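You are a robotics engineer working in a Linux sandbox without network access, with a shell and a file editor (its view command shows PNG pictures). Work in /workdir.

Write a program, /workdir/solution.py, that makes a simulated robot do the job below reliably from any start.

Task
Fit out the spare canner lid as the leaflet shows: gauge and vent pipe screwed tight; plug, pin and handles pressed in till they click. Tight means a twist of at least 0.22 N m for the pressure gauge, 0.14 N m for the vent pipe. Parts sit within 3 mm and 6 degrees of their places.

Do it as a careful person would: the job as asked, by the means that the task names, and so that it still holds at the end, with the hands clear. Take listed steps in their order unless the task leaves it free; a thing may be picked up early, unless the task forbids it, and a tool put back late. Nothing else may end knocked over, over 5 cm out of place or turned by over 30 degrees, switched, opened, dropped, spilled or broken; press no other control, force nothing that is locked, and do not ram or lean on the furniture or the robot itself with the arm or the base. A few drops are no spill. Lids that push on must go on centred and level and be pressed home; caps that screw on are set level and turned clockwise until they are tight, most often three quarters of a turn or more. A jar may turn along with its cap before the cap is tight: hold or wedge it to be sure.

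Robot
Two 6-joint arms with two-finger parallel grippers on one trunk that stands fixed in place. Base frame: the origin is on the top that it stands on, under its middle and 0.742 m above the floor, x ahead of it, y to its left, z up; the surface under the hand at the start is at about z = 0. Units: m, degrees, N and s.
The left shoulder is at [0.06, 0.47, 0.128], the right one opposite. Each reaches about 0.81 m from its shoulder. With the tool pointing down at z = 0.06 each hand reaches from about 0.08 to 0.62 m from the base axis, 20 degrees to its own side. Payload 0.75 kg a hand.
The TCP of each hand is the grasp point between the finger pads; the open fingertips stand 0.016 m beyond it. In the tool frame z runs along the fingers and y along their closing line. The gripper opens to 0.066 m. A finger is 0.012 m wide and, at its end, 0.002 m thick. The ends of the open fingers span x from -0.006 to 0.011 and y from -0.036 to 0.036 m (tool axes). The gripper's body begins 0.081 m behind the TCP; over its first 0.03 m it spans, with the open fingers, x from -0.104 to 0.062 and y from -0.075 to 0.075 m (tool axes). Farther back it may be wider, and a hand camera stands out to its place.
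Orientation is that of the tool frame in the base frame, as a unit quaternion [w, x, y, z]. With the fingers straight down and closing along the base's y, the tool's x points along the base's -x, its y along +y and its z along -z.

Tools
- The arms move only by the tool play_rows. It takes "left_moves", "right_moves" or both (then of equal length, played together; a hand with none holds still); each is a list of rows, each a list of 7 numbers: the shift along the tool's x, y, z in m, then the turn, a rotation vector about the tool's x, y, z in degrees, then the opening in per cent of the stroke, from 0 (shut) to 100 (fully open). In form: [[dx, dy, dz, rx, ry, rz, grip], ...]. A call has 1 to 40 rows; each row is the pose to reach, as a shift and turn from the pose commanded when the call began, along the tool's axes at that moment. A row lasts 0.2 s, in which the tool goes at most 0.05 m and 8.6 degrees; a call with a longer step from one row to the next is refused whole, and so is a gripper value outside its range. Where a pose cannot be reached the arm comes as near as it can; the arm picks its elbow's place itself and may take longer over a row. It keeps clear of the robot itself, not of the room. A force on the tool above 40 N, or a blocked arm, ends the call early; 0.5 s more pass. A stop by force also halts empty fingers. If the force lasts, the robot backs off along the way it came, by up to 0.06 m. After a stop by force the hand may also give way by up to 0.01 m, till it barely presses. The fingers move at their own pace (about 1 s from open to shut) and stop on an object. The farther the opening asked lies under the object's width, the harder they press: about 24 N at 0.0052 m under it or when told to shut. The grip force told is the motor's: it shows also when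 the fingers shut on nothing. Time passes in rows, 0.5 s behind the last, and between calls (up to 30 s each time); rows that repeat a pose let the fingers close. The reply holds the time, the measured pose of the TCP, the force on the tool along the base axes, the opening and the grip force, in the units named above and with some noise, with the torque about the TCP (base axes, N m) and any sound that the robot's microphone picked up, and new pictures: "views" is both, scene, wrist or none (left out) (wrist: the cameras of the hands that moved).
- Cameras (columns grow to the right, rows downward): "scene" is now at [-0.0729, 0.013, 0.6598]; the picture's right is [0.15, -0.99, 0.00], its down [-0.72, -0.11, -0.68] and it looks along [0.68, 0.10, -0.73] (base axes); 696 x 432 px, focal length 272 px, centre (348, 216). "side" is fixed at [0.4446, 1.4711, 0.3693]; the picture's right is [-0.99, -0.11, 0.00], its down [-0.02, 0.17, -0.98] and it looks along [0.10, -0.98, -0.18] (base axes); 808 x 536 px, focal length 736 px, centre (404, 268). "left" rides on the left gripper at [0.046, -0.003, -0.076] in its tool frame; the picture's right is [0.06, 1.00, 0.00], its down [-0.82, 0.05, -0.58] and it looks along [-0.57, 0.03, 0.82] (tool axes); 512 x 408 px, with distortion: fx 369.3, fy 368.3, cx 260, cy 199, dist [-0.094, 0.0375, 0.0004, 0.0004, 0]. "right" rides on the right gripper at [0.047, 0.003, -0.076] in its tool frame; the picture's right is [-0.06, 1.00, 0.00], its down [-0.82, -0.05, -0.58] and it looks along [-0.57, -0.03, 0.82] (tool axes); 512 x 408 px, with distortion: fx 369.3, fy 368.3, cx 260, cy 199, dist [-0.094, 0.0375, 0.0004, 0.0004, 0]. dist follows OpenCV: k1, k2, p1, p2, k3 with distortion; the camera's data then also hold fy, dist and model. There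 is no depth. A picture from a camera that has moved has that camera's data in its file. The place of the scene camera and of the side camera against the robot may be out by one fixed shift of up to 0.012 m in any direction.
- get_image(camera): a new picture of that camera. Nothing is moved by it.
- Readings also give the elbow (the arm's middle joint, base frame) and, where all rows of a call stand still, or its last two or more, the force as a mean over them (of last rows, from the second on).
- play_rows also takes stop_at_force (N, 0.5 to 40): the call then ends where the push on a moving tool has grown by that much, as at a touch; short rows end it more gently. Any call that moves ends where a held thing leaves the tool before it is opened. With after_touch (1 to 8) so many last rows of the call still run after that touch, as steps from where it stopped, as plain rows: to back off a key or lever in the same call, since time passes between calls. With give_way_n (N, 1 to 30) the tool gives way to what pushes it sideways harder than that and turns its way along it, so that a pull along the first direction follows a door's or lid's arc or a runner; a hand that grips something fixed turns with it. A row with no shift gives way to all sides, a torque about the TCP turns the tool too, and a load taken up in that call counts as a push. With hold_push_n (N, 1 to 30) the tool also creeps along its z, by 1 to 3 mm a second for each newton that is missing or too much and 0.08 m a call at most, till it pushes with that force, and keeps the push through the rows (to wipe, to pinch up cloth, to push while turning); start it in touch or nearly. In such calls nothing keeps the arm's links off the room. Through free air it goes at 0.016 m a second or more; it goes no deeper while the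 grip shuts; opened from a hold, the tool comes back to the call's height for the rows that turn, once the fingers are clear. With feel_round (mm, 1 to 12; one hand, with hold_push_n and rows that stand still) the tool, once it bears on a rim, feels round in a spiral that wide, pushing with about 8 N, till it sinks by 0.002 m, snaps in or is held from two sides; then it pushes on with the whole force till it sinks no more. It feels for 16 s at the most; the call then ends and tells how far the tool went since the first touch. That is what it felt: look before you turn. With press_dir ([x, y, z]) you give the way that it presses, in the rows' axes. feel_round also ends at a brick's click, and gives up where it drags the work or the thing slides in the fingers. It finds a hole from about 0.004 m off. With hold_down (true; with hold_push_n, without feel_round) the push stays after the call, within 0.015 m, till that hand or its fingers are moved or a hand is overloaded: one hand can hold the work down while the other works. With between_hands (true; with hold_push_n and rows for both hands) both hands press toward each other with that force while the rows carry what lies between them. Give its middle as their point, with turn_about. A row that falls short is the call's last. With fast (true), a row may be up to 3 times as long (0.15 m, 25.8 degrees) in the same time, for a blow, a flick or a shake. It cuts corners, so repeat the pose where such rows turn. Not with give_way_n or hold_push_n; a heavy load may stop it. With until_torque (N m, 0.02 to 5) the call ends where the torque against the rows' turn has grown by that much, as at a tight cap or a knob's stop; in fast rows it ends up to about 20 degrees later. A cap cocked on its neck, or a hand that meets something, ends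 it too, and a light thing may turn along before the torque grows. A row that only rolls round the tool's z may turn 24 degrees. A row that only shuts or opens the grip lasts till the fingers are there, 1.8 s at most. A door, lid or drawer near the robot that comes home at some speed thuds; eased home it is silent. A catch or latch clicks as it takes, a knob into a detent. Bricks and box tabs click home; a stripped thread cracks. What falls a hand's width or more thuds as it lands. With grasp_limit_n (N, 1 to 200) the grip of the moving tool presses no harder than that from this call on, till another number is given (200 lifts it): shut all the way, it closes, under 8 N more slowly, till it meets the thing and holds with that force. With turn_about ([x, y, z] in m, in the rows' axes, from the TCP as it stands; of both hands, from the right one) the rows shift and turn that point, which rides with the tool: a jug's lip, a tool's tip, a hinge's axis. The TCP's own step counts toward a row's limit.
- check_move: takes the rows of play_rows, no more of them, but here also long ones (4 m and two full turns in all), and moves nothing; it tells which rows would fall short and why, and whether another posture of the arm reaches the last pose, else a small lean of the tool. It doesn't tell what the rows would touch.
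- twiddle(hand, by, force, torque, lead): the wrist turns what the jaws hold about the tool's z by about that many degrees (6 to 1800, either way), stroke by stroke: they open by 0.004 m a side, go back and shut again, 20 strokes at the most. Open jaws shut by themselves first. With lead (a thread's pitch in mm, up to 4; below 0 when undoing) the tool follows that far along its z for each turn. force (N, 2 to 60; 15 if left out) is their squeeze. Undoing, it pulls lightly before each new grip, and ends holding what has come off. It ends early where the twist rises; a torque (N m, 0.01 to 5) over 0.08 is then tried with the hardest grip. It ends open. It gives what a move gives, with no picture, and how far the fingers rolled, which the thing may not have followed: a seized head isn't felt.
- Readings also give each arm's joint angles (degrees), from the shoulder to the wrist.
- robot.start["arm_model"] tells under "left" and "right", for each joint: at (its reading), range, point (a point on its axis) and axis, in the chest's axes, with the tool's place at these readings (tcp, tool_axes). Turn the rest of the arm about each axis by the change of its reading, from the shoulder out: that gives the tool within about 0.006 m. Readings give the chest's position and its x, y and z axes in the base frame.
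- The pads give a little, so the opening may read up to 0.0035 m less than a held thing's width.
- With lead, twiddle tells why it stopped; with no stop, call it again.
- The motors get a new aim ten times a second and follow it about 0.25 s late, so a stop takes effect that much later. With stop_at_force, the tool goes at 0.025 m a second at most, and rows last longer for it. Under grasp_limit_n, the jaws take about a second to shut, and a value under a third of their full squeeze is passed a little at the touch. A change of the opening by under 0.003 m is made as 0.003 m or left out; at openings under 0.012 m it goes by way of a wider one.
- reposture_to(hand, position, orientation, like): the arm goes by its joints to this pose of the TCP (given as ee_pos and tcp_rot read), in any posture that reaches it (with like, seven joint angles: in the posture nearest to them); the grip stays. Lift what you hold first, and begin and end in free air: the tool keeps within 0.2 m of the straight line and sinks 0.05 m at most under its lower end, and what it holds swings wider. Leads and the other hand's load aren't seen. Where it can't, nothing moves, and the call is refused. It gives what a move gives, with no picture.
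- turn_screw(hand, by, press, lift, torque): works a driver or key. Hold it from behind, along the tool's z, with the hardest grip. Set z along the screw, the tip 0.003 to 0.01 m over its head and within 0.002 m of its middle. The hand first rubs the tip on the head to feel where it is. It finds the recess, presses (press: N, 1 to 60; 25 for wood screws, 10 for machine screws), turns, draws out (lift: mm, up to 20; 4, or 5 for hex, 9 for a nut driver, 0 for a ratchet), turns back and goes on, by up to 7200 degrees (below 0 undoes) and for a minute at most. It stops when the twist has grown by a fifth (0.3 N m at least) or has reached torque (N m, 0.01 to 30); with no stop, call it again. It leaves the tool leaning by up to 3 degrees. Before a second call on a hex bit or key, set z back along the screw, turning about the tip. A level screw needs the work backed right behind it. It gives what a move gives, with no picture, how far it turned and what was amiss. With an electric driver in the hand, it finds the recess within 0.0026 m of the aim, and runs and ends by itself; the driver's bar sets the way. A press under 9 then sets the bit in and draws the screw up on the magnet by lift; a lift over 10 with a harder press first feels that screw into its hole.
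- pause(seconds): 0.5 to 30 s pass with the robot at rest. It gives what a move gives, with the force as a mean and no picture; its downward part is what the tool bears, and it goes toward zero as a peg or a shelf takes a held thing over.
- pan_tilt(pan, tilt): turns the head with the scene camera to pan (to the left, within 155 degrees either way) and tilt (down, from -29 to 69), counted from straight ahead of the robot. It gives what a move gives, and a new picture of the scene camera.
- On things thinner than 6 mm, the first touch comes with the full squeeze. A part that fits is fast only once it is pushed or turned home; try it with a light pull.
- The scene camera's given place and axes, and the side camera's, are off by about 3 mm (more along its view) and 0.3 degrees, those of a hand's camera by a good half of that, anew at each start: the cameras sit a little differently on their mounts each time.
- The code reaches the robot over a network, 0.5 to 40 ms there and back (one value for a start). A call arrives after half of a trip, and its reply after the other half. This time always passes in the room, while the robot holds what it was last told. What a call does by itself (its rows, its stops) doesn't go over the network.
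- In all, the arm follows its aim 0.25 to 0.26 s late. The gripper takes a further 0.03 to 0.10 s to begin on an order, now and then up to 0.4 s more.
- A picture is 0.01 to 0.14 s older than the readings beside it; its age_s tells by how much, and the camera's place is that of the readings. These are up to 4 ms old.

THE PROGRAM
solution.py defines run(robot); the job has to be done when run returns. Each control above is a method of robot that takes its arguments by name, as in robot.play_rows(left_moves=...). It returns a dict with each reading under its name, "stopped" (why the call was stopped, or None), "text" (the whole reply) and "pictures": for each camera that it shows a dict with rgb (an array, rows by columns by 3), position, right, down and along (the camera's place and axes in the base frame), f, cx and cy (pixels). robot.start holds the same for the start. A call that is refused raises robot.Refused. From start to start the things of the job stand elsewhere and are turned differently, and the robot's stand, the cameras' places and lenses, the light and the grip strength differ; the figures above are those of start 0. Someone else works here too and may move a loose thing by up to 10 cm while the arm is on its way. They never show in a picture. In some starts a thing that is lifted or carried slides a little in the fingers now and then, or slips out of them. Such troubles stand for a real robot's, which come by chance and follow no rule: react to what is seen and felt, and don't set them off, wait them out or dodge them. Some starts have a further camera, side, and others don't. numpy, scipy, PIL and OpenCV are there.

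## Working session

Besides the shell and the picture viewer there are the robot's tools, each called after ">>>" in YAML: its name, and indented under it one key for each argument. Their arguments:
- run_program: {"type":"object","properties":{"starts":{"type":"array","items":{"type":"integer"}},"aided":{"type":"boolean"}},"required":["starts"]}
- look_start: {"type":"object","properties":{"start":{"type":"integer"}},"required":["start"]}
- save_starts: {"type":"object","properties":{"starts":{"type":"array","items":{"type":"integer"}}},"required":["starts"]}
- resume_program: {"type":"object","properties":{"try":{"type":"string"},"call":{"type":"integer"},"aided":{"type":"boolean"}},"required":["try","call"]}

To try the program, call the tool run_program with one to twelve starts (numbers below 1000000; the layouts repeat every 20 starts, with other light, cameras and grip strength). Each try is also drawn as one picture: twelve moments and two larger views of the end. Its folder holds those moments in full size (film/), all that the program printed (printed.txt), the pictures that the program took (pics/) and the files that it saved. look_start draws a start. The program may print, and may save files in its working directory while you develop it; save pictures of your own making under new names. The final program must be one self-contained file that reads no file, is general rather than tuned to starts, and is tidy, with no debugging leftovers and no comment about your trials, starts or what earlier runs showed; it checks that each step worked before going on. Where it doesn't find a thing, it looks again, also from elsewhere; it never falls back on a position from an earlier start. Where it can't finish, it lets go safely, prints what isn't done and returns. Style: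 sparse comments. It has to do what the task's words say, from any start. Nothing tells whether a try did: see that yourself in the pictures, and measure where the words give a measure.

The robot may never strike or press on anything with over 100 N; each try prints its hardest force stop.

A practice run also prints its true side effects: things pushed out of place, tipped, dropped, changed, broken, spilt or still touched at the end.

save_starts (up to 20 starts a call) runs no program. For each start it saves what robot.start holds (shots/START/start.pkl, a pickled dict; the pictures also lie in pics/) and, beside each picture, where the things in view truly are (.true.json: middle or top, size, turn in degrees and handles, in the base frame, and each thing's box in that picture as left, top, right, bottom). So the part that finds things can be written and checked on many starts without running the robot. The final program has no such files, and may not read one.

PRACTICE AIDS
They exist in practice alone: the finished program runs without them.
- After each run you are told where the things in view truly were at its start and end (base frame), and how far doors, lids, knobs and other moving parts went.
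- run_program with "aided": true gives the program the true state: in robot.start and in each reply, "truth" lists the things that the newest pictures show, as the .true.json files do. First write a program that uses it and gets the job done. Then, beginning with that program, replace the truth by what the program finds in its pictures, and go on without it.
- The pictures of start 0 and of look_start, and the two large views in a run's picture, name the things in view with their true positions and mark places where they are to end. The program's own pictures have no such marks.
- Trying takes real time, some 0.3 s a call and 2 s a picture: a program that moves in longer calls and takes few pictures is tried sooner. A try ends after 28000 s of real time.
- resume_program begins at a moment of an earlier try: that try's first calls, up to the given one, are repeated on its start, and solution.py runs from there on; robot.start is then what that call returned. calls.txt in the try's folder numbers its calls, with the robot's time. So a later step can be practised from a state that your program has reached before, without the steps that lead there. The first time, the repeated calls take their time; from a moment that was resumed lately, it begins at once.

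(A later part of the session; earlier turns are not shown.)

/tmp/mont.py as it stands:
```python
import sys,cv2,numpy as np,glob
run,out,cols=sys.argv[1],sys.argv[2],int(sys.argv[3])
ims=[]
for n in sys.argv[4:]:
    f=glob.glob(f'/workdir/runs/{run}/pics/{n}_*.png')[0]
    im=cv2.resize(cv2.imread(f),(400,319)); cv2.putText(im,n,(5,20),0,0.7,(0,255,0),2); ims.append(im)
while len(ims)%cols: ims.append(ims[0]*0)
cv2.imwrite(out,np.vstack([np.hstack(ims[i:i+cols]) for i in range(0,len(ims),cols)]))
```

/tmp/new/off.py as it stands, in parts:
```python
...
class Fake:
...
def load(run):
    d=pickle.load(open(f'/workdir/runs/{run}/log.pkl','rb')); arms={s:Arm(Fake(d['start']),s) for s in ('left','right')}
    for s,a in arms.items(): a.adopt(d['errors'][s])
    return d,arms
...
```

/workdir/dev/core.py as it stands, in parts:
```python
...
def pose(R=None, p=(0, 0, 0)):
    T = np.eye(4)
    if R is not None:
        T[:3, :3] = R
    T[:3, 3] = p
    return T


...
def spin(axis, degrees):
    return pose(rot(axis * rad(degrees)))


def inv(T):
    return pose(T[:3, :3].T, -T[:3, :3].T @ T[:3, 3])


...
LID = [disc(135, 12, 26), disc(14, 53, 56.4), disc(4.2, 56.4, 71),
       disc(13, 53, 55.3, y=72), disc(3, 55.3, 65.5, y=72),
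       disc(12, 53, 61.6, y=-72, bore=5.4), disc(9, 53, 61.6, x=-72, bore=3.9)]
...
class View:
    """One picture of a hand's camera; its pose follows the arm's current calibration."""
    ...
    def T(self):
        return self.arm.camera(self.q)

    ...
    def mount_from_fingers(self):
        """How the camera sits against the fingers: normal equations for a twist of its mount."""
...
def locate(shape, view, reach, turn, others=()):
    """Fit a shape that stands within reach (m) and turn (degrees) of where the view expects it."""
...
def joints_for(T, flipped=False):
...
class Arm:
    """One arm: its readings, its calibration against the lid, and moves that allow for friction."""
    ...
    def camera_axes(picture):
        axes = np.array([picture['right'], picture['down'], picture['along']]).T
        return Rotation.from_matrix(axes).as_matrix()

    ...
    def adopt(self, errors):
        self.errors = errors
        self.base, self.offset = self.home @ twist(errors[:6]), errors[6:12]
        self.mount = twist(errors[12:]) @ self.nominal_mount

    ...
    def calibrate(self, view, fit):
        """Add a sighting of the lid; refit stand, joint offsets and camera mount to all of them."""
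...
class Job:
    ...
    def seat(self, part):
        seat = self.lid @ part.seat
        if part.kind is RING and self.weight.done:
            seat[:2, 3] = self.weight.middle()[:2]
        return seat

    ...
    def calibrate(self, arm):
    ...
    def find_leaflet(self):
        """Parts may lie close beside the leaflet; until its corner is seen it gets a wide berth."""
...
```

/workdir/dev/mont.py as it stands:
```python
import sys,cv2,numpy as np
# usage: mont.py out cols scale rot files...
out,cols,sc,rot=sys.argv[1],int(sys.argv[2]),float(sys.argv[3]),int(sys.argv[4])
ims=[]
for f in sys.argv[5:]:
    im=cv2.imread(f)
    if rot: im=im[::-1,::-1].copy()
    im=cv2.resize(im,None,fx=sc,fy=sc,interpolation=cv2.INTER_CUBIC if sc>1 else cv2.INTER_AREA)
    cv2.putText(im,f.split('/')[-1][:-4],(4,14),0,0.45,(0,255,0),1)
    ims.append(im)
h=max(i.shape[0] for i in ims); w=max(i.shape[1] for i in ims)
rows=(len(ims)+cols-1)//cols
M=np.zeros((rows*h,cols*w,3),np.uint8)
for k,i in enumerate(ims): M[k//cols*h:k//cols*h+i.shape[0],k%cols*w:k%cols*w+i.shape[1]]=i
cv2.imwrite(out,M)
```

View /tmp/m1.png

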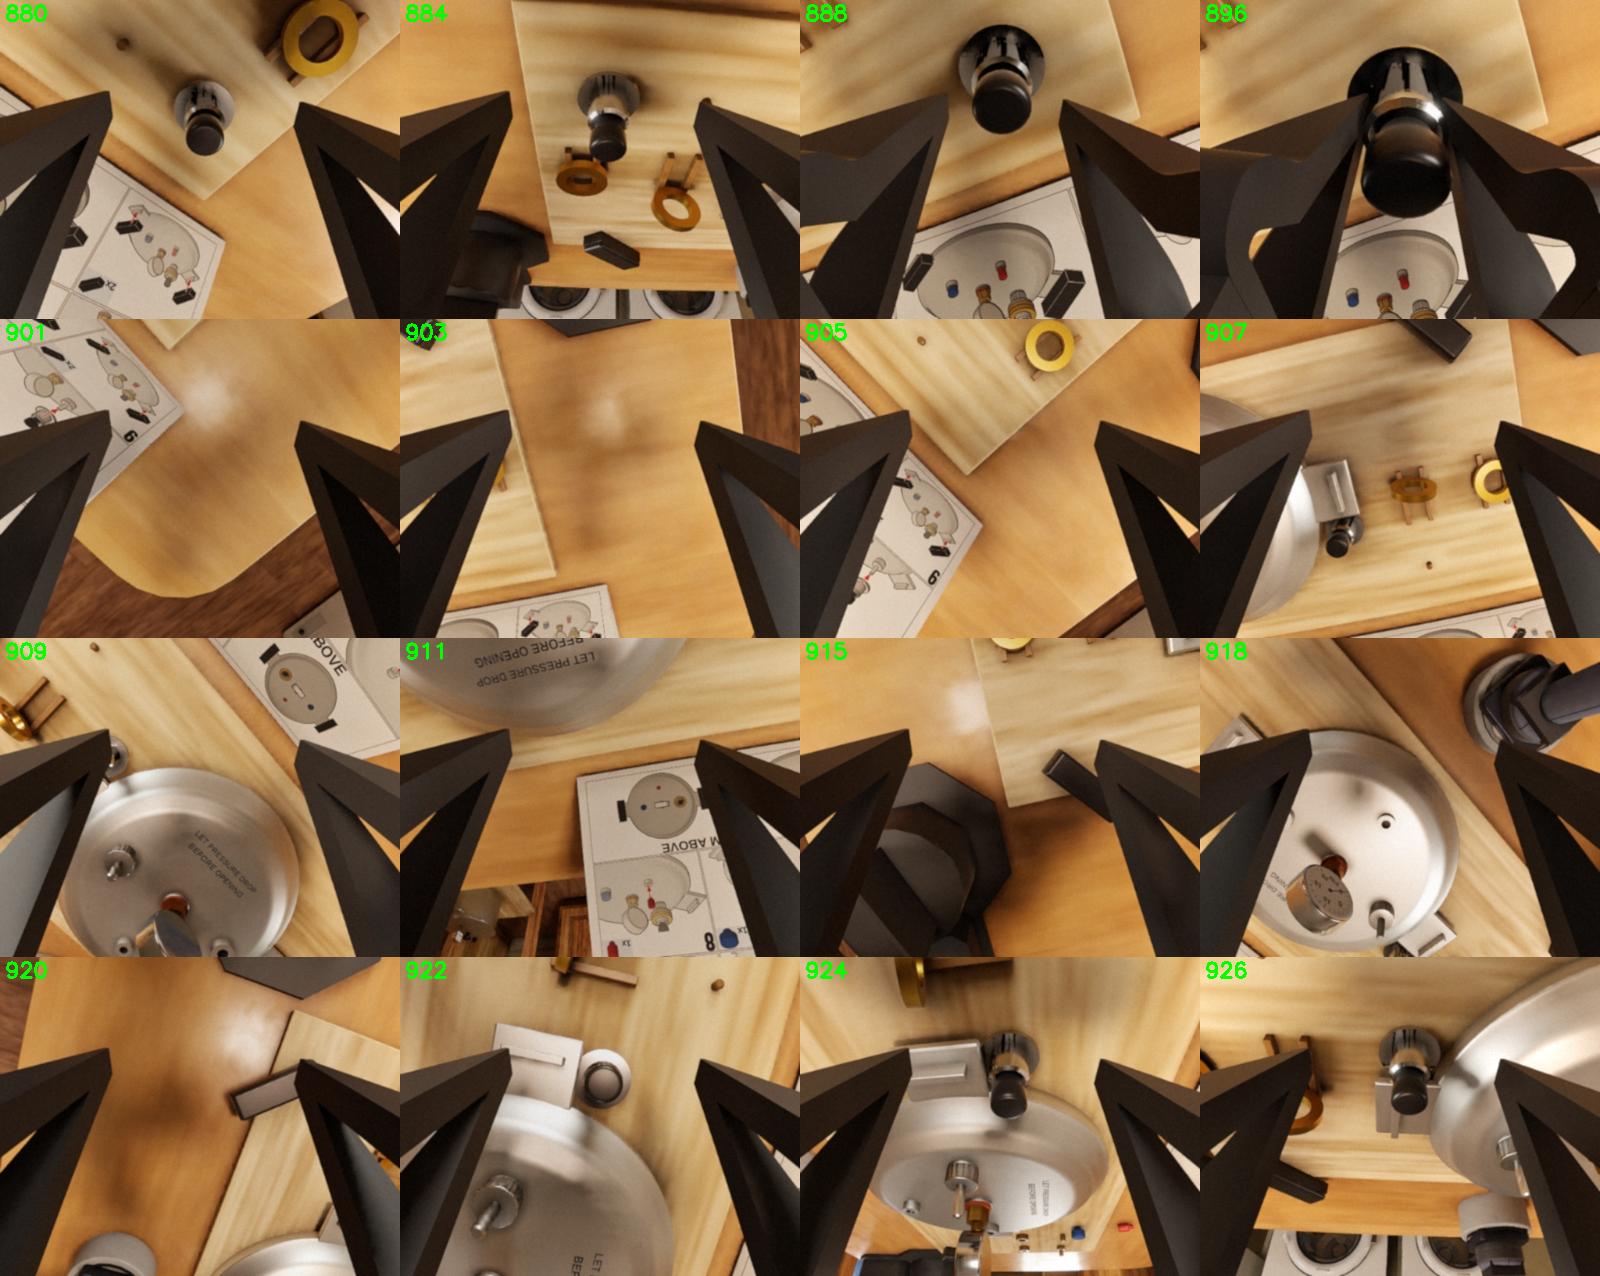

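View /tmp/m2.png

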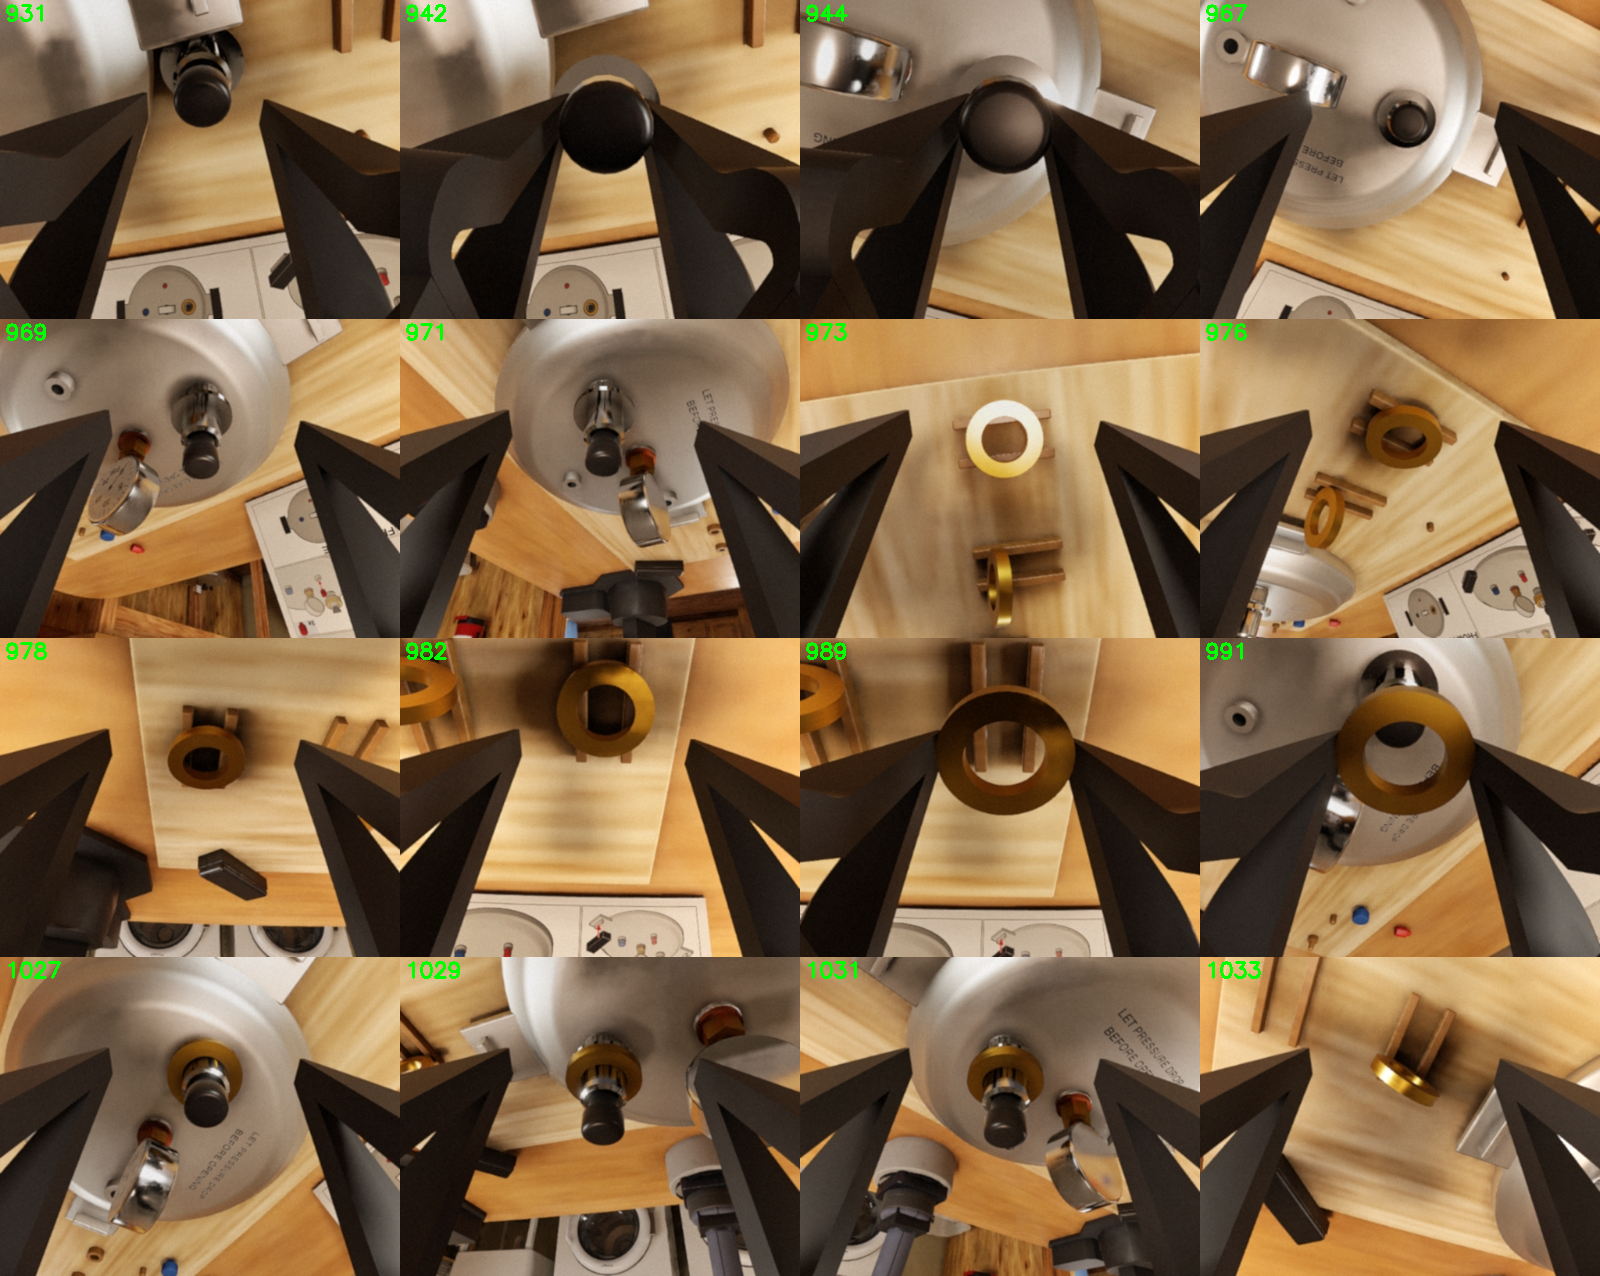

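```bash
cd /workdir && python3 /tmp/mont.py 075_start162 /tmp/m1.png 4 595 597 599 649 651 653 657 663 666 669 672 674 676 679 687 690; python3 /tmp/mont.py 075_start162 /tmp/m2.png 4 692 694 698 707 714 716 718 721 728 730 749 751 753 756 765 767; sed -n '560,760p' runs/075_start162/calls.txt | awk '{printf "%s:%s:%s ", $1,$2,substr($4,1,2)}' | cut -c1-3000
```

```text
560:644.0:ch 561:644.0:ch 562:644.0:ch 563:644.0:ch 564:644.0:ch 565:644.1:ch 566:644.2:ch 567:644.3:ch 568:644.3:ch 569:644.3:ch 570:644.4:ch 571:644.4:ch 572:644.5:ch 573:644.5:ch 574:644.7:ch 575:644.7:ch 576:644.7:ch 577:644.8:ch 578:644.8:ch 579:645.3:ch 580:645.3:ch 581:645.3:ch 582:645.4:ch 583:645.5:ch 584:645.5:ch 585:645.5:ch 586:645.5:ch 587:645.6:ch 588:645.6:ch 589:645.7:ch 590:645.8:ch 591:645.8:ch 592:645.8:ch 593:645.9:ch 594:645.9:ch 595:646.0:ch 596:646.0:ch 597:646.2:ch 598:646.2:ch 599:646.2:ch 600:646.3:ch 601:646.4:ch 602:647.6:pl 603:652.5:pl 604:653.2:pl 605:657.0:pl 606:657.7:pl 607:661.9:pl 608:662.6:pl 609:669.2:pl 610:669.9:pl 611:673.5:pl 612:674.2:pl 613:678.2:pl 614:678.9:pl 615:679.0:ch 616:683.1:pl 617:683.9:pl 618:692.5:pl 619:697.0:pl 620:697.7:pl 621:706.3:pl 622:709.8:pl 623:710.6:pl 624:745.7:pl 625:746.4:pl 626:750.8:pl 627:751.5:pl 628:756.9:pl 629:757.7:pl 630:764.4:pl 631:770.3:pl 632:771.0:pl 633:772.7:pl 634:774.5:pl 635:775.5:pl 636:776.6:pl 637:778.8:pl 638:781.4:pl 639:782.7:pl 640:783.5:pl 641:790.6:pl 642:791.4:pl 643:796.5:pl 644:797.3:pl 645:804.5:pl 646:805.2:pl 647:809.2:pl 648:809.9:pl 649:813.1:pl 650:813.8:pl 651:820.0:pl 652:820.7:pl 653:829.3:pl 654:833.7:pl 655:834.4:pl 656:843.0:pl 657:844.5:pl 658:845.2:pl 659:849.0:pl 660:849.8:pl 661:853.7:pl 662:854.5:pl 663:890.8:pl 664:891.5:pl 665:895.3:pl 666:896.0:pl 667:899.4:pl 668:900.1:pl 669:910.3:pl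 670:914.2:pl 671:914.9:pl 672:916.9:pl 673:917.8:pl 674:919.4:pl 675:920.5:pl 676:921.8:pl 677:923.5:pl 678:924.3:pl 679:931.1:pl 680:931.9:pl 681:933.8:pl 682:934.8:pl 683:935.7:pl 684:936.6:pl 685:937.6:pl 686:938.5:pl 687:939.4:pl 688:940.4:pl 689:941.5:pl 690:942.6:pl 691:943.7:pl 692:950.4:pl 693:951.5:pl 694:952.6:pl 695:954.8:pl 696:959.6:pl 697:960.9:pl 698:961.7:pl 699:969.3:pl 700:970.0:pl 701:975.6:pl 702:976.3:pl 703:982.7:pl 704:987.8:pl 705:988.5:pl 706:990.5:pl 707:991.4:pl 708:992.9:pl 709:993.9:pl 710:995.2:pl 711:996.5:pl 712:998.2:pl 713:999.0:pl 714:1004.1:pl 715:1004.8:pl 716:1006.7:pl 717:1007.6:pl 718:1008.6:pl 719:1009.5:pl 720:1010.5:pl 721:1011.4:pl 722:1012.3:pl 723:1013.2:pl 724:1014.2:pl 725:1015.3:pl 726:1016.5:pl 727:1017.6:pl 728:1018.7:pl 729:1019.8:pl 730:1022.0:pl 731:1023.8:pl 732:1025.1:pl 733:1025.8:pl 734:1033.4:pl 735:1034.2:pl 736:1037.7:pl 737:1038.5:pl 738:1040.3:pl 739:1045.6:pl 740:1047.1:pl 741:1049.1:pl 742:1050.2:pl 743:1053.1:pl 744:1054.3:pl 745:1055.8:pl 746:1056.7:pl 747:1057.7:pl 748:1058.8:pl 749:1061.7:pl 750:1062.8:pl 751:1064.5:pl 752:1065.4:pl 753:1066.3:pl 754:1067.3:pl 755:1068.4:pl 756:1072.5:pl 757:1073.7:pl 758:1075.2:pl 759:1076.3:pl 760:1079.3:pl 
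```

View /tmp/m1.png

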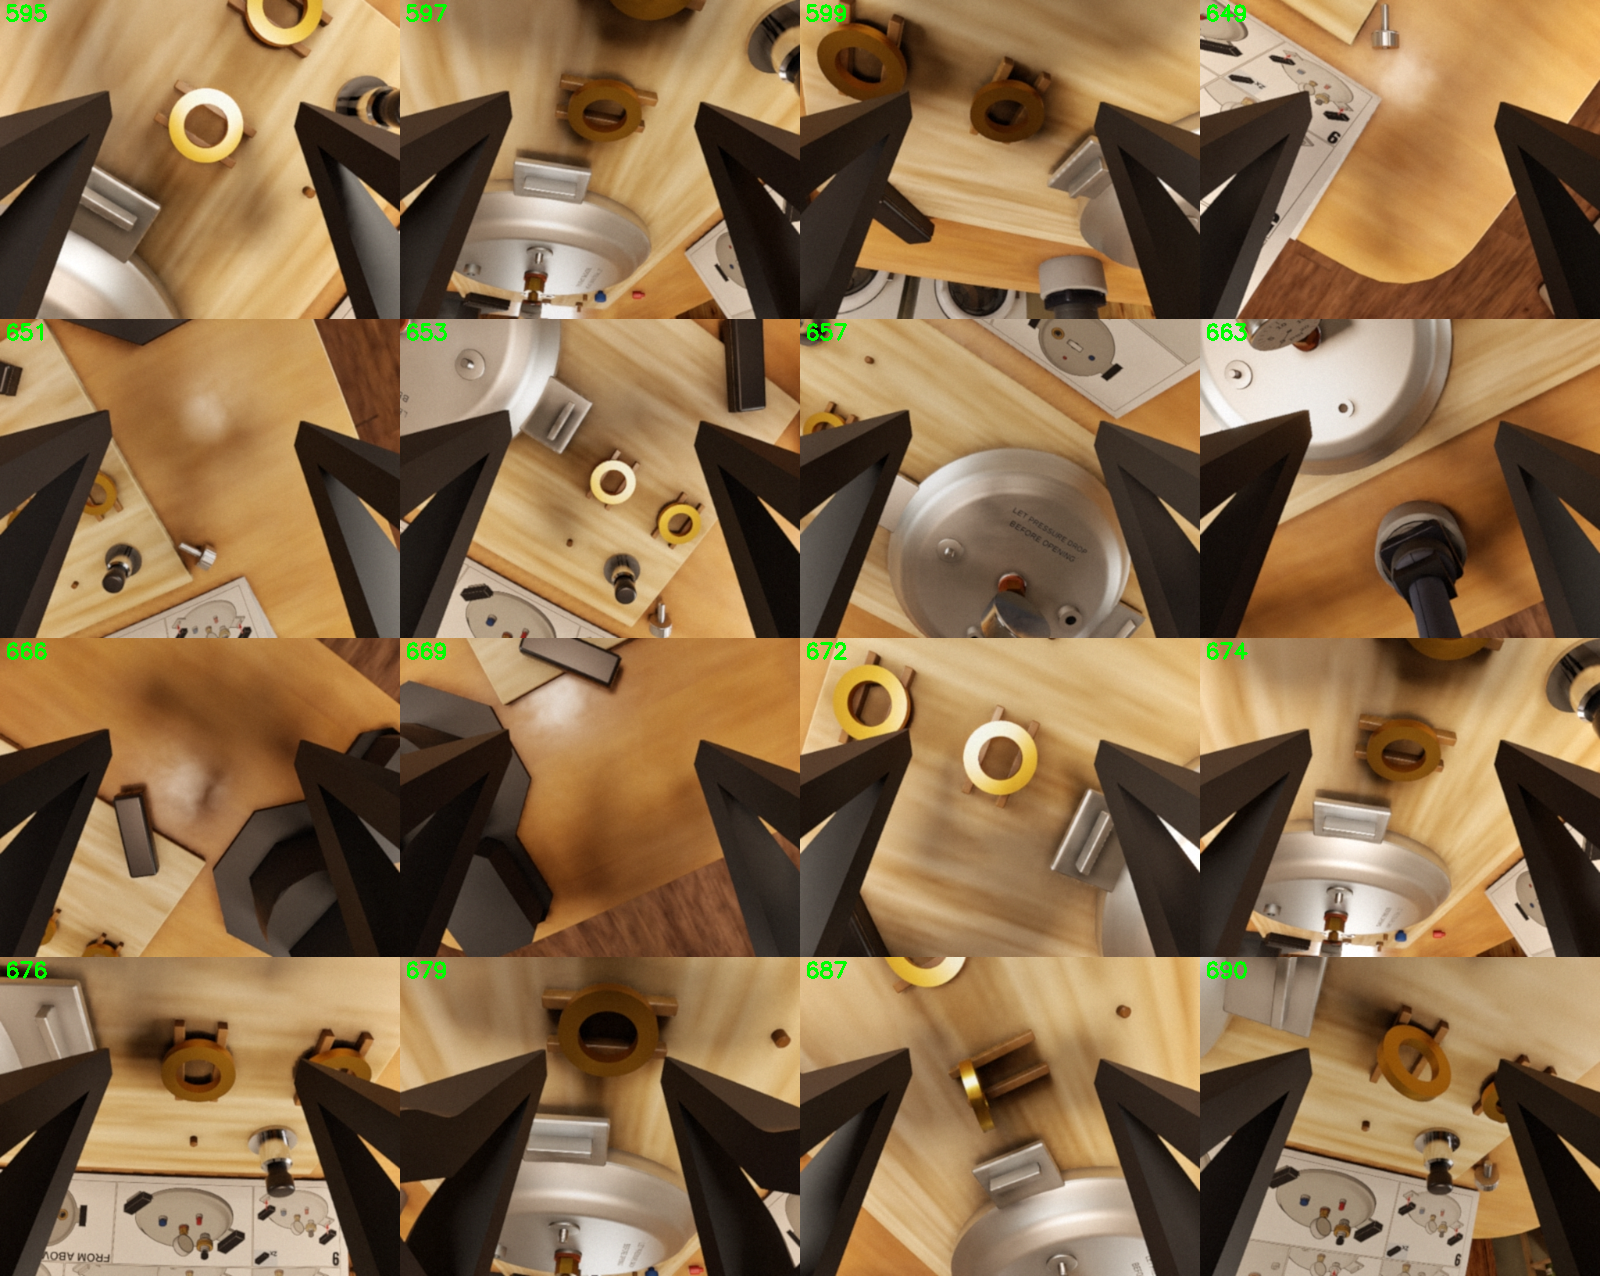

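View /tmp/m2.png

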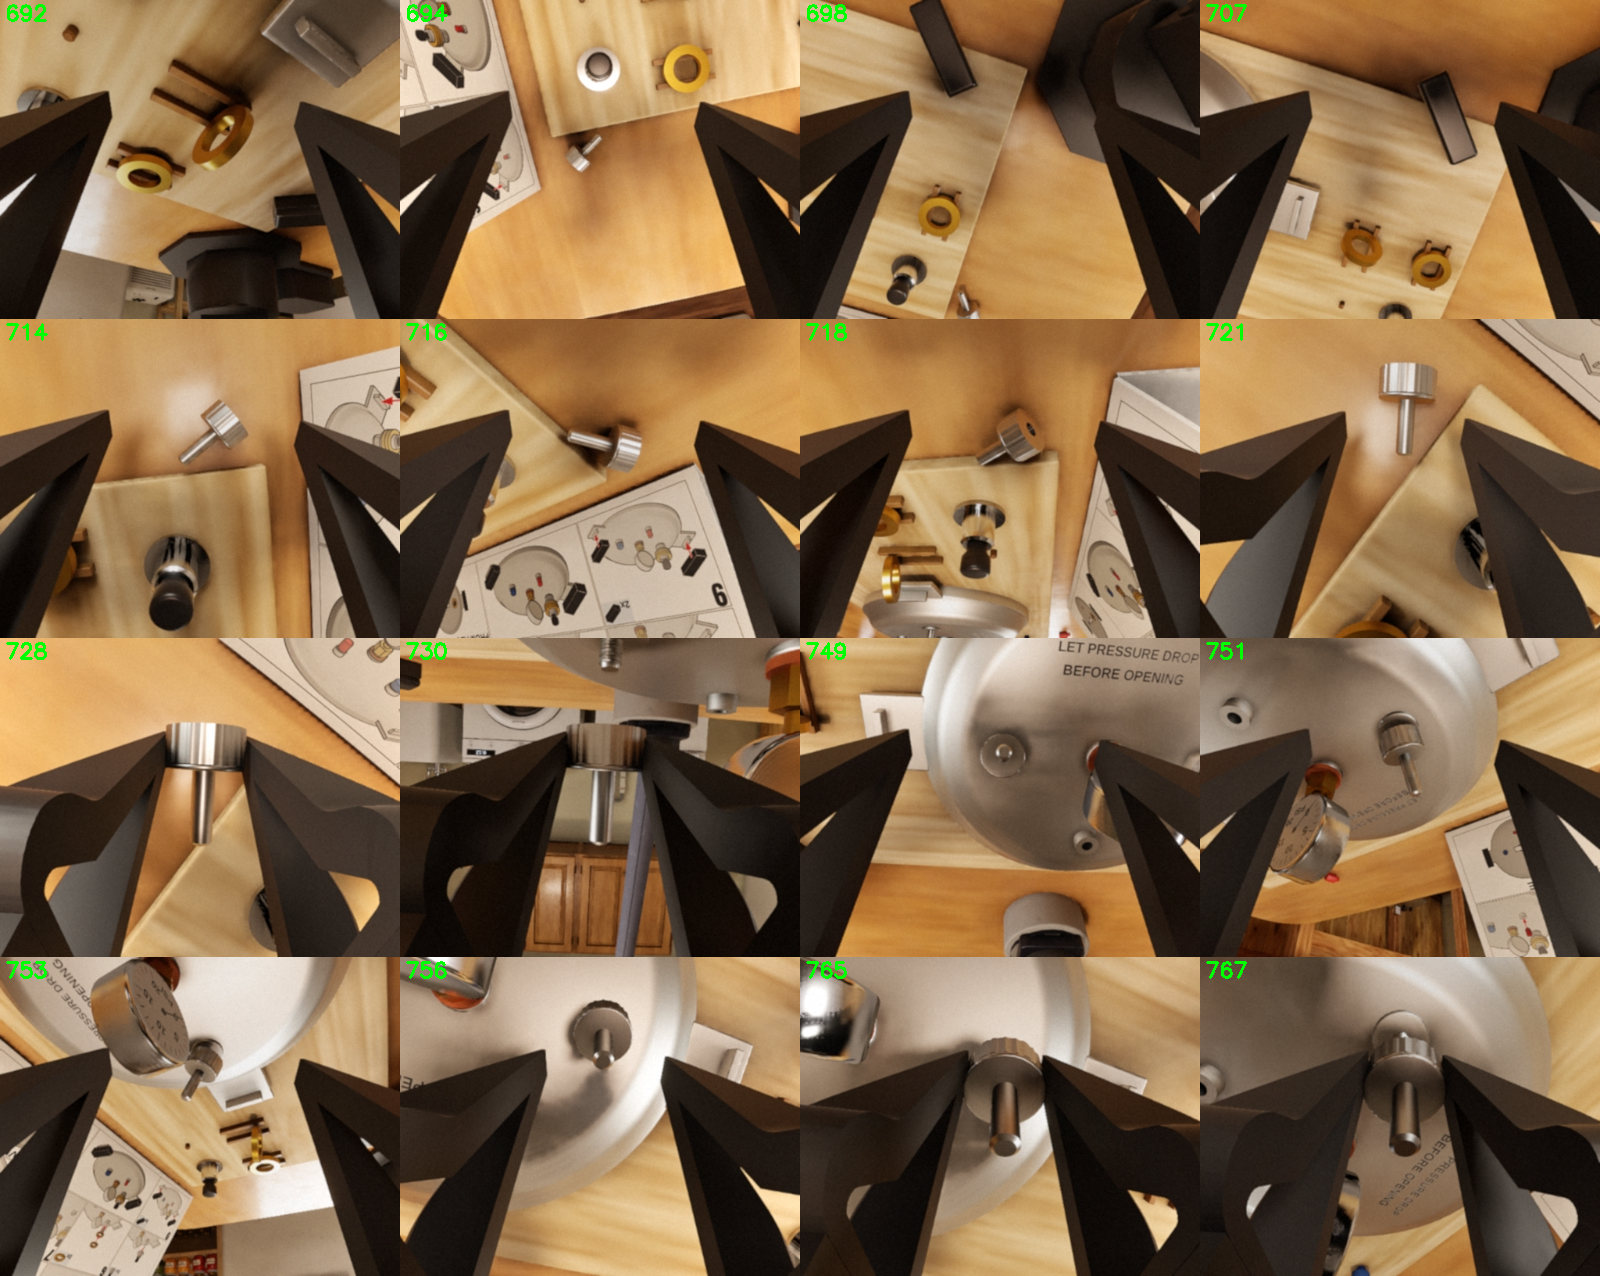

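```bash
cd /workdir && ls -lt dev | head -40; cat runs/075_start162/pics/595_left.json; ls shots | tr '\n' ' '; ls runs/*/log.pkl | wc -l; grep -n "note(\|note_view" src/*.py | cut -c1-170; nproc; free -g | head -2
```

```text
total 44620
-rw-r--r-- 1 agent agent   100107 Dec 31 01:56 core.py
-rw-r--r-- 1 agent agent      539 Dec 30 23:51 hp.sh
-rw-r--r-- 1 agent agent      551 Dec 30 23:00 hz.py
-rw-r--r-- 1 agent agent     1104 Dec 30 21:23 hx.py
-rw-r--r-- 1 agent agent      979 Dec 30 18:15 hd.py
-rw-r--r-- 1 agent agent      429 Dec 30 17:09 final.py
-rw-r--r-- 1 agent agent     1056 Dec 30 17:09 s7.py
-rw-r--r-- 1 agent agent      944 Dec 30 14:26 drop.py
-rw-r--r-- 1 agent agent     1535 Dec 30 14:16 s6.py
-rw-r--r-- 1 agent agent      499 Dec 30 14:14 s5.py
-rw-r--r-- 1 agent agent      597 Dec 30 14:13 s4.py
-rw-r--r-- 1 agent agent      670 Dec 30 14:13 pr.py
-rw-r--r-- 1 agent agent      689 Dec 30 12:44 s3.py
-rw-r--r-- 1 agent agent      812 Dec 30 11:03 s2.py
-rw-r--r-- 1 agent agent      829 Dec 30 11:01 s1.py
-rw-r--r-- 1 agent agent     1235 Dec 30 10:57 col.py
-rw-r--r-- 1 agent agent     1361 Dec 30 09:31 rp.py
-rw-r--r-- 1 agent agent      872 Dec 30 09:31 may1.py
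-rw-r--r-- 1 agent agent      517 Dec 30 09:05 x1.py
-rw-r--r-- 1 agent agent      830 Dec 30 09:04 rel.py
-rw-r--r-- 1 agent agent      813 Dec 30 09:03 tq.py
-rw-r--r-- 1 agent agent      731 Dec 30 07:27 p6.py
-rw-r--r-- 1 agent agent     1872 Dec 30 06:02 p1.py
-rw-r--r-- 1 agent agent      886 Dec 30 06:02 main.py
-rw-r--r-- 1 agent agent     1537 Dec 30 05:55 m3.py
-rw-r--r-- 1 agent agent      616 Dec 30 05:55 m2.py
-rw-r--r-- 1 agent agent      667 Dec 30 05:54 m1.py
-rw-r--r-- 1 agent agent      770 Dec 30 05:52 p5.py
-rw-r--r-- 1 agent agent      951 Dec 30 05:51 p4.py
-rw-r--r-- 1 agent agent     1155 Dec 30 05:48 h1.py
-rw-r--r-- 1 agent agent      873 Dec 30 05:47 w.py
-rwxr-xr-x 1 agent agent      207 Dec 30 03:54 mkres.sh
-rw-r--r-- 1 agent agent     4678 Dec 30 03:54 logger.py
-rw-r--r-- 1 agent agent      237 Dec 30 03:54 res.py
-rw-r--r-- 1 agent agent     1385 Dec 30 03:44 p3.py
-rw-r--r-- 1 agent agent      659 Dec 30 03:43 lt.py
-rw-r--r-- 1 agent agent      314 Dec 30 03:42 q4.py
-rw-r--r-- 1 agent agent      380 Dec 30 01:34 lf3.py
-rw-r--r-- 1 agent agent     1024 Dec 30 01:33 lf2.py
{"position": [0.259, 0.2335, 0.2038], "right": [0.8638, 0.5017, 0.0472], "down": [0.4868, -0.855, 0.179], "along": [0.1301, -0.1317, -0.9827], "f": 369.3, "cx": 260.0, "cy": 199.0, "fy": 368.3, "dist": [-0.094, 0.0375, 0.0004, 0.0004, 0], "model": "radial", "age_s": 0.021}0 1 10 11 12 13 14 15 16 17 18 19 2 3 4 5 6 7 8 9 157
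src/d_arm.py:147:        note('may', q=q, side=self.side, text=text)  #D
src/f_job.py:177:            note_view('cal', view, quality=fit.quality)  #D
src/f_job.py:230:                note_view('survey', views[-1])  #D
src/f_job.py:274:            note_view('round', views[-1], point=spot)  #D
src/f_job.py:329:        note('fit', T=fit.T, kind=part.kind.name, n=len(views))  #D
src/f_job.py:375:        note_view('pre', view, T=alone.T, kind=kind.name)  #D
src/f_job.py:426:        note('guess', held=held, frame=grasp.frame, squared=grasp.squared)  #D
src/f_job.py:428:        note_view('held', view, T=arm.tool() @ part.in_hand, kind=part.kind.name)  #D
2
               total        used        free      shared  buff/cache   available
Mem:               3           0           3           0           0           3
```

>>> save_starts:
  starts: [162]

```text
shots/162: start.pkl, pics/000_scene.true.json, pics/000_right.true.json, pics/000_left.true.json, pics/000_side.true.json
```

```bash
cd /workdir && ls dev | tr '\n' ' '; echo; for f in dev/s7.py dev/s6.py dev/col.py dev/rp.py; do echo "== $f"; cat $f; done; ls dev/*.pkl 2>/dev/null; ls runs/*/log.pkl | sed 's/runs.//;s/_start.*//' | uniq -c | tr '\n' ' '; df -h /workdir | tail -1
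```

```text
ba.py c1.pkl c1.py c2.pkl c3.pkl c3.py c4.py c5.py c6.py c7.py cm1.py cm2.py col.py core.py crop.py d1.py d2.py d3.py d4.py d5.py d6.py d7.py d8.py d9.py dims.py dims2.py drop.py ed.py f1.py f2.py fg.py final.py g.py h1.py hd.py hp.sh hx.py hz.py k1.py k2.py kin.py lf.py lf2.py lf3.py lib0.py logger.py lt.py m1.py m2.py m3.py main.py may1.py mk.sh mkres.sh mont.py off.py p1.py p2.py p3.py p4.py p5.py p6.py pr.py q.py q2.py q3.py q4.py rel.py res.py rp.py s1.py s2.py s3.py s4.py s5.py s6.py s7.py t1.py t10.py t11.py t12.py t13.py t14.py t2.py t3.py t4.py t5.py t6.py t7.py t8.py t9.py tq.py tr.py v1.py v2.py v3.py v4.py v5.py v6.py w.py x.py x1.py 
== dev/s7.py
from off import *
import json
d,arms=load('047_start128'); arm=arms['right']; job=Job(Fake(d['start'])); job.arms=arms
class V(View):
    T=None
views=[]
for n in (536,538,540):
    p=json.load(open(f'../runs/047_start122/pics/{n}_right.json')); p['rgb']=cv2.imread(f'../runs/047_start122/pics/{n}_right.png')[...,::-1].copy()
    arm.gap=.066; v=V(arm,p); v.T=shift((-.245,.005,0))@pose(Arm.camera_axes(p),p['position'])
    best=None
    for pitch,rl in itertools.product((-3,0,3),(-3,0,3)):
        T0=v.T; v.T=T0@spin(X,pitch)@spin(Y,rl); f=locate(LID,v,.04,6); f=Fit(LID,f.T,[v],spread(20,8),(10,6,4,3,2,2))
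        if best is None or f.quality>best[0]: best=(f.quality,inv(f.T)@v.T)
        v.T=T0
    print(n,best[0]); v.T=best[1]; views.append(v)
p=job.parts[1]; job.parts[0].T=job.seat(job.parts[0])
for vs in (views[1:],):
    t=time.time(); f=job.recognise(p,vs,np.array([.113,-.109,.02])); print(f.quality,apply(f.T,p.kind.middle)*1e3,angle(f.T[:3,2],Z),time.time()-t)
sheet([overlay(v,[(GAUGE.shape,f.T),(LID,np.eye(4))],1) for v in views],3)
== dev/s6.py
from rp import *
def hugging(job,p,rng):
    known=[s for s in job.known(p)+job.leaflet if s not in BOARD]; k=p.kind; g=1 if p.side=='left' else -1
    rests=[r for r in k.rests if not(k is HANDLE and abs(r[2,0])>.5 or k is GAUGE and r[2,2]>.9)]; R=spin(Z,rng.uniform(0,360))@rests[rng.integers(len(rests))]
    a=rng.uniform(20,160) if rng.random()<.5 else rng.uniform(60,120); u=apply(spin(Z,g*a),X)
    if rng.random()<.2:
        for _ in range(50):
            T=shift(apply(spin(Z,g*rng.uniform(0,180)),X)*rng.uniform(.02,.09)+Z*.0528)@R
            if clearance(apply(T,k.hull)+Z*.002,0,known)>.001: return T
    for r in np.arange(.135,.3,.001):
        T=shift(u*r+Z*.012)@R
        if clearance(apply(T,k.hull)+Z*.0015,0,known)>.001: return shift(u*rng.uniform(0,.006))@T
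if __name__=='__main__':
  rng=np.random.default_rng(int(sys.argv[1])); t00=time.time()
  while time.time()-t00<float(sys.argv[2]):
    run=runs[rng.integers(len(runs))]; k=int(rng.choice([0,1,2,3,4,5,6,7,8])); n=int(run[9:])
    d,job,p,*_=setup(n,k); leaf(job,d); T=hugging(job,p,rng); t0=time.time()
    if T is None: continue
    p.T=tidy(p.kind,T); a=job.arms[p.side]; a.q=a.parking; out=''
    for cramped in (False,True):
        g,pl=Planner(job,a,p,cramped).plan(job.seats(p)); out+=' %.1f'%msg[-1][2]
        if g: break
    print(n,k,p.kind.name[:4],fmt(apply(T,p.kind.middle)*1e3),'%.0f'%angle(T[:3,2],Z),out,'%.0fs'%(time.time()-t0),flush=True)
    if not g: pickle.dump((n,k,T),open('/tmp/hug_%d_%d_%d.pkl'%(n,k,rng.integers(1000)),'wb'))
== dev/col.py
from off import *
rows=[]
for f in sorted(glob.glob('/workdir/runs/04[13]*/log.pkl')):
    d,arms=load(f.split('/')[3]); log=d['log']; out=[]; bg=[]
    for i,e in enumerate(log):
        if e['tag']=='fit' and e['kind']=='ring' and abs(e['T'][2,2])>.9:
            for w in [x for x in log[max(0,i-12):i] if x['tag']=='round'][-3:]:
                arms[w['side']].adopt(w['errors']); v=view(w,arms); a=np.linspace(0,6.28,40)
                for R,z,o in ((.0183,.007,out),(.045,-.008,bg)):
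                    P=apply(e['T'],np.c_[R*np.cos(a),R*np.sin(a),np.full(40,z)]); s=v.shows(P)
                    if s.sum()<20 or o is bg and e['T'][2,3]>.05: continue
                    r,g,b=v.smooth.transpose(2,0,1); t=r+g+b+30; F=np.array([(r-g)/t,(g-b)/t,t/np.median(t[v.free])]); o.append(np.median(v.lookup(F,v.pixels(P[s])),1).tolist()+[np.median(F[1][v.free])])
    out=np.array(out); bg=np.array(bg)
    print(f.split('/')[3][4:],len(out),'red %.2f..%.2f yel %.2f %.2f %.2f light %.2f..%.2f rel %.2f'%(out[:,0].min(),out[:,0].max(),*np.percentile(out[:,1],[0,25,100]),out[:,2].min(),out[:,2].max(),np.percentile(out[:,1]-out[:,3],10)),'| board red %.2f yel %.2f..%.2f'%(np.median(bg[:,0]),bg[:,1].min(),bg[:,1].max())); del d,log
== dev/rp.py
from p1 import *
def may(a,q):
    ASK[0]+=1; P=apply(a.tool(q),hand_points(STROKE)[0]); return all(s.distance(P).min()>m*MM for s,m in zip(stand_solids(a),(28,25,7,10,10)))
Arm.may_go=may
def displaced(job,p,rng):
    known=job.known(p)+job.leaflet; T0=p.T
    for _ in range(200):
        a=rng.uniform(0,7); v=rng.uniform(.02,.1)*np.array([np.cos(a),np.sin(a),0]); c=apply(T0,p.kind.middle)
        T=shift(c+v)@spin(Z,rng.uniform(-30,30))@shift(-c)@T0
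        H=apply(T,p.kind.hull); on=BOARD[0].distance(H*[1,1,0]+Z*.006)<0
        if on.any() and not on.all(): continue
        T=shift(Z*(.012*on.all()-H[:,2].min()))@T
        if clearance(apply(T,p.kind.hull)+Z*.0035,0,[s for s in known if s not in BOARD])>.003: return T
if __name__=='__main__':
  rng=np.random.default_rng(int(sys.argv[1])); t00=time.time()
  while time.time()-t00<float(sys.argv[2]):
    run=runs[rng.integers(len(runs))]; k=int(rng.choice([0,1,1,2,2,3,4,5,6,7,7,8,9])); n=int(run[9:])
    d,job,p,*_=setup(n,k); leaf(job,d); T=displaced(job,p,rng); t0=time.time()
    if T is None: continue
    p.T=tidy(p.kind,T); line=chain(job,p)
    print(n,k,p.kind.name[:4],fmt(apply(T,p.kind.middle)*1e3),line,'%.0fs'%(time.time()-t0),flush=True)
    if any(w in line for w in ('NONE','LOOP','R1','R2')): pickle.dump((n,k,T,line),open('/tmp/bad_%d_%d_%d.pkl'%(n,k,rng.integers(1000)),'wb'))
dev/c1.pkl
dev/c2.pkl
dev/c3.pkl
      1 004       2 005       1 006       1 007       1 008       3 009       1 010       1 011       1 012       1 013       1 014       1 015       1 016       1 017       1 019       1 020       1 021       1 022       1 023       1 024       1 025       1 026       1 027       1 028       1 029       1 030       8 031      12 032       4 033       1 036       4 038      12 039      12 041      12 043       1 044       1 045       8 046       8 047       1 049       1 050       1 051      10 052      10 053      10 055      12 074 /dev/vda        252G   18G   64G  22% /
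```

```bash
cd /workdir && cat dev/off.py; cat > dev/r162.py <<'E'
from off import *
import json
RUN='/workdir/runs/075_start162/pics/'
start=pickle.load(open('/workdir/shots/162/start.pkl','rb'))
job=Job(Fake(start))
def shot(n,gap=.066):
    f=glob.glob(RUN+'%03d_*.json'%n)[0]; side=f.split('_')[-1][:-5]; arm=job.arms[side]
    p=json.load(open(f)); p['rgb']=cv2.imread(f[:-4]+'png')[...,::-1].copy()
    s=start['pictures'][side]; R0=Arm.camera_axes(s)@arm.nominal_mount[:3,:3].T
    off=R0.T@(np.array(s['position'])-start[side+'_ee_pos'])
    R=Arm.camera_axes(p)@arm.nominal_mount[:3,:3].T
    arm.q=joints_for(inv(arm.shoulder)@pose(R,p['position']-R@off)); arm.gap=gap
    return View(arm,p)
def cal():
    for side,ns in (('left',(6,9,11,15,18,20)),('right',(25,29,31,35,38,40))):
        arm=job.arms[side]
        for n in ns:
            v=shot(n)
            if not arm.sightings: arm.sight,(arm.finger_info,arm.finger_pull)=v,v.mount_from_fingers()
            fit=locate(LID,v,*((0.02,3) if arm.sightings else (0.13,12))); print(n,fit.quality)
            if fit.quality>.42: arm.calibrate(v,fit)
    job.use=lambda s: job.arms[s]; lr=job.look_round; job.look_round=lambda *a:[shot(n) for n in (46,49,51)]; job.find_leaflet()
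    pickle.dump(({s:a.errors for s,a in job.arms.items()},job.leaflet),open('/tmp/cal162.pkl','wb'))
if __name__=='__main__': cal()
else:
    e,job.leaflet=pickle.load(open('/tmp/cal162.pkl','rb'))
    for s,a in job.arms.items(): a.adopt(e[s])
    for k in (0,1): job.parts[k].T=job.seat(job.parts[k])@spin(Z,-90); job.parts[k].done=job.parts[k].placed=True
E
cat src/[a-y]_*.py dev/logger.py > dev/core.py; cd dev; time python3 r162.py
```

```text
import sys,pickle,glob,time; sys.path.insert(0,'/workdir/dev')
from core import *
np.set_printoptions(suppress=True,linewidth=220,precision=4)
class Fake:
    Refused=KeyError
    def __init__(s,start): s.start=start
def _may(a,q):
    P=apply(frames(q)[-1],hand_points(.04)[0]); return disc(100,-140,-55).distance(P).min()>.015
Arm.may_go=_may
def load(run):
    d=pickle.load(open(f'/workdir/runs/{run}/log.pkl','rb')); arms={s:Arm(Fake(d['start']),s) for s in ('left','right')}
    for s,a in arms.items(): a.adopt(d['errors'][s])
    return d,arms
def view(e,arms):
    a=arms[e['side']]; a.q=e['q']; a.gap=e['gap']; return View(a,e['pic'])
def show(x): return (np.array(x)*[1e3,1e3,1e3,57.3,57.3,57.3]).round(1)
def overlay(v,items,sc=2,crop=None,flip=True,sp=3):
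    im=cv2.resize(v.rgb[...,::-1],None,fx=sc,fy=sc,interpolation=cv2.INTER_CUBIC)
    for k,(shape,T) in enumerate(items):
        _,uv,_,_,seen=v.sample(shape,T,sp)
        for u in uv[seen]: cv2.circle(im,tuple(((u+.5)*sc*8-4).round().astype(int)),5,[(0,255,0),(255,0,255),(255,255,0),(0,0,255)][k%4],-1,cv2.LINE_AA,3)
    if crop is not None:
        (u,w),h=crop; h=int(h*sc); u=int(np.clip(u,0,511)*sc); w=int(np.clip(w,0,407)*sc); im=cv2.copyMakeBorder(im,h,h,h,h,0)[w:w+2*h,u:u+2*h]
    return im[::-1,::-1].copy() if flip else im
def sheet(ims,cols,out='/workdir/view/a.png'):
    h=max(i.shape[0] for i in ims); w=max(i.shape[1] for i in ims); rows=(len(ims)+cols-1)//cols
    M=np.zeros((rows*h,cols*w,3),np.uint8)
    for k,i in enumerate(ims): M[k//cols*h:k//cols*h+i.shape[0],k%cols*w:k%cols*w+i.shape[1]]=i
    cv2.imwrite(out,M)
def label(im,t): cv2.putText(im,t,(3,12),0,0.42,(0,255,0),1); return im
def state(run,name):
    d=pickle.load(open(f'/workdir/runs/{run}/log.pkl','rb')); job=thaw(Fake(d['start']),run,name); return d,job
def worst(pl,q,gap,load=np.zeros((0,3))):
    pts,mg=hand_points(gap); pts=np.vstack([pts,load]); mg=np.r_[mg,np.zeros(len(load))]; P=apply(pl.arm.tool(q),pts); L=limb_points(pl.arm,q)
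    a=min(((s.distance(P)-mg).min(),k,(s.distance(P)-mg).argmin()) for k,s in enumerate(pl.scene)); b=min(((s.distance(L)-.045).min(),k) for k,s in enumerate(pl.scene))
    return 'hand %.1f pt %s solid %s %s | limb %.1f %s'%(a[0]*1e3,fmt(pts[a[2]]*1e3),fmt(pl.scene[a[1]].T[:3,3]*1e3),fmt(pl.scene[a[1]].half*1e3),b[0]*1e3,fmt(pl.scene[b[1]].T[:3,3]*1e3))
6 0.6138645048540544
9 0.6511801843175583
11 0.6874606811990255
15 0.5638654702690707
18 0.6428884087376682
20 0.5979955404783849
25 0.7490345518627369
29 0.6795410622123715
31 0.7405009607331152
35 0.6748929842916945
38 0.7051554993656716
40 0.7808073833531537
0|13|0 leaflet 0.77 628 (198.26 -6.63 3.13)
real	0m13.491s
user	0m12.415s
sys	0m0.212s
```

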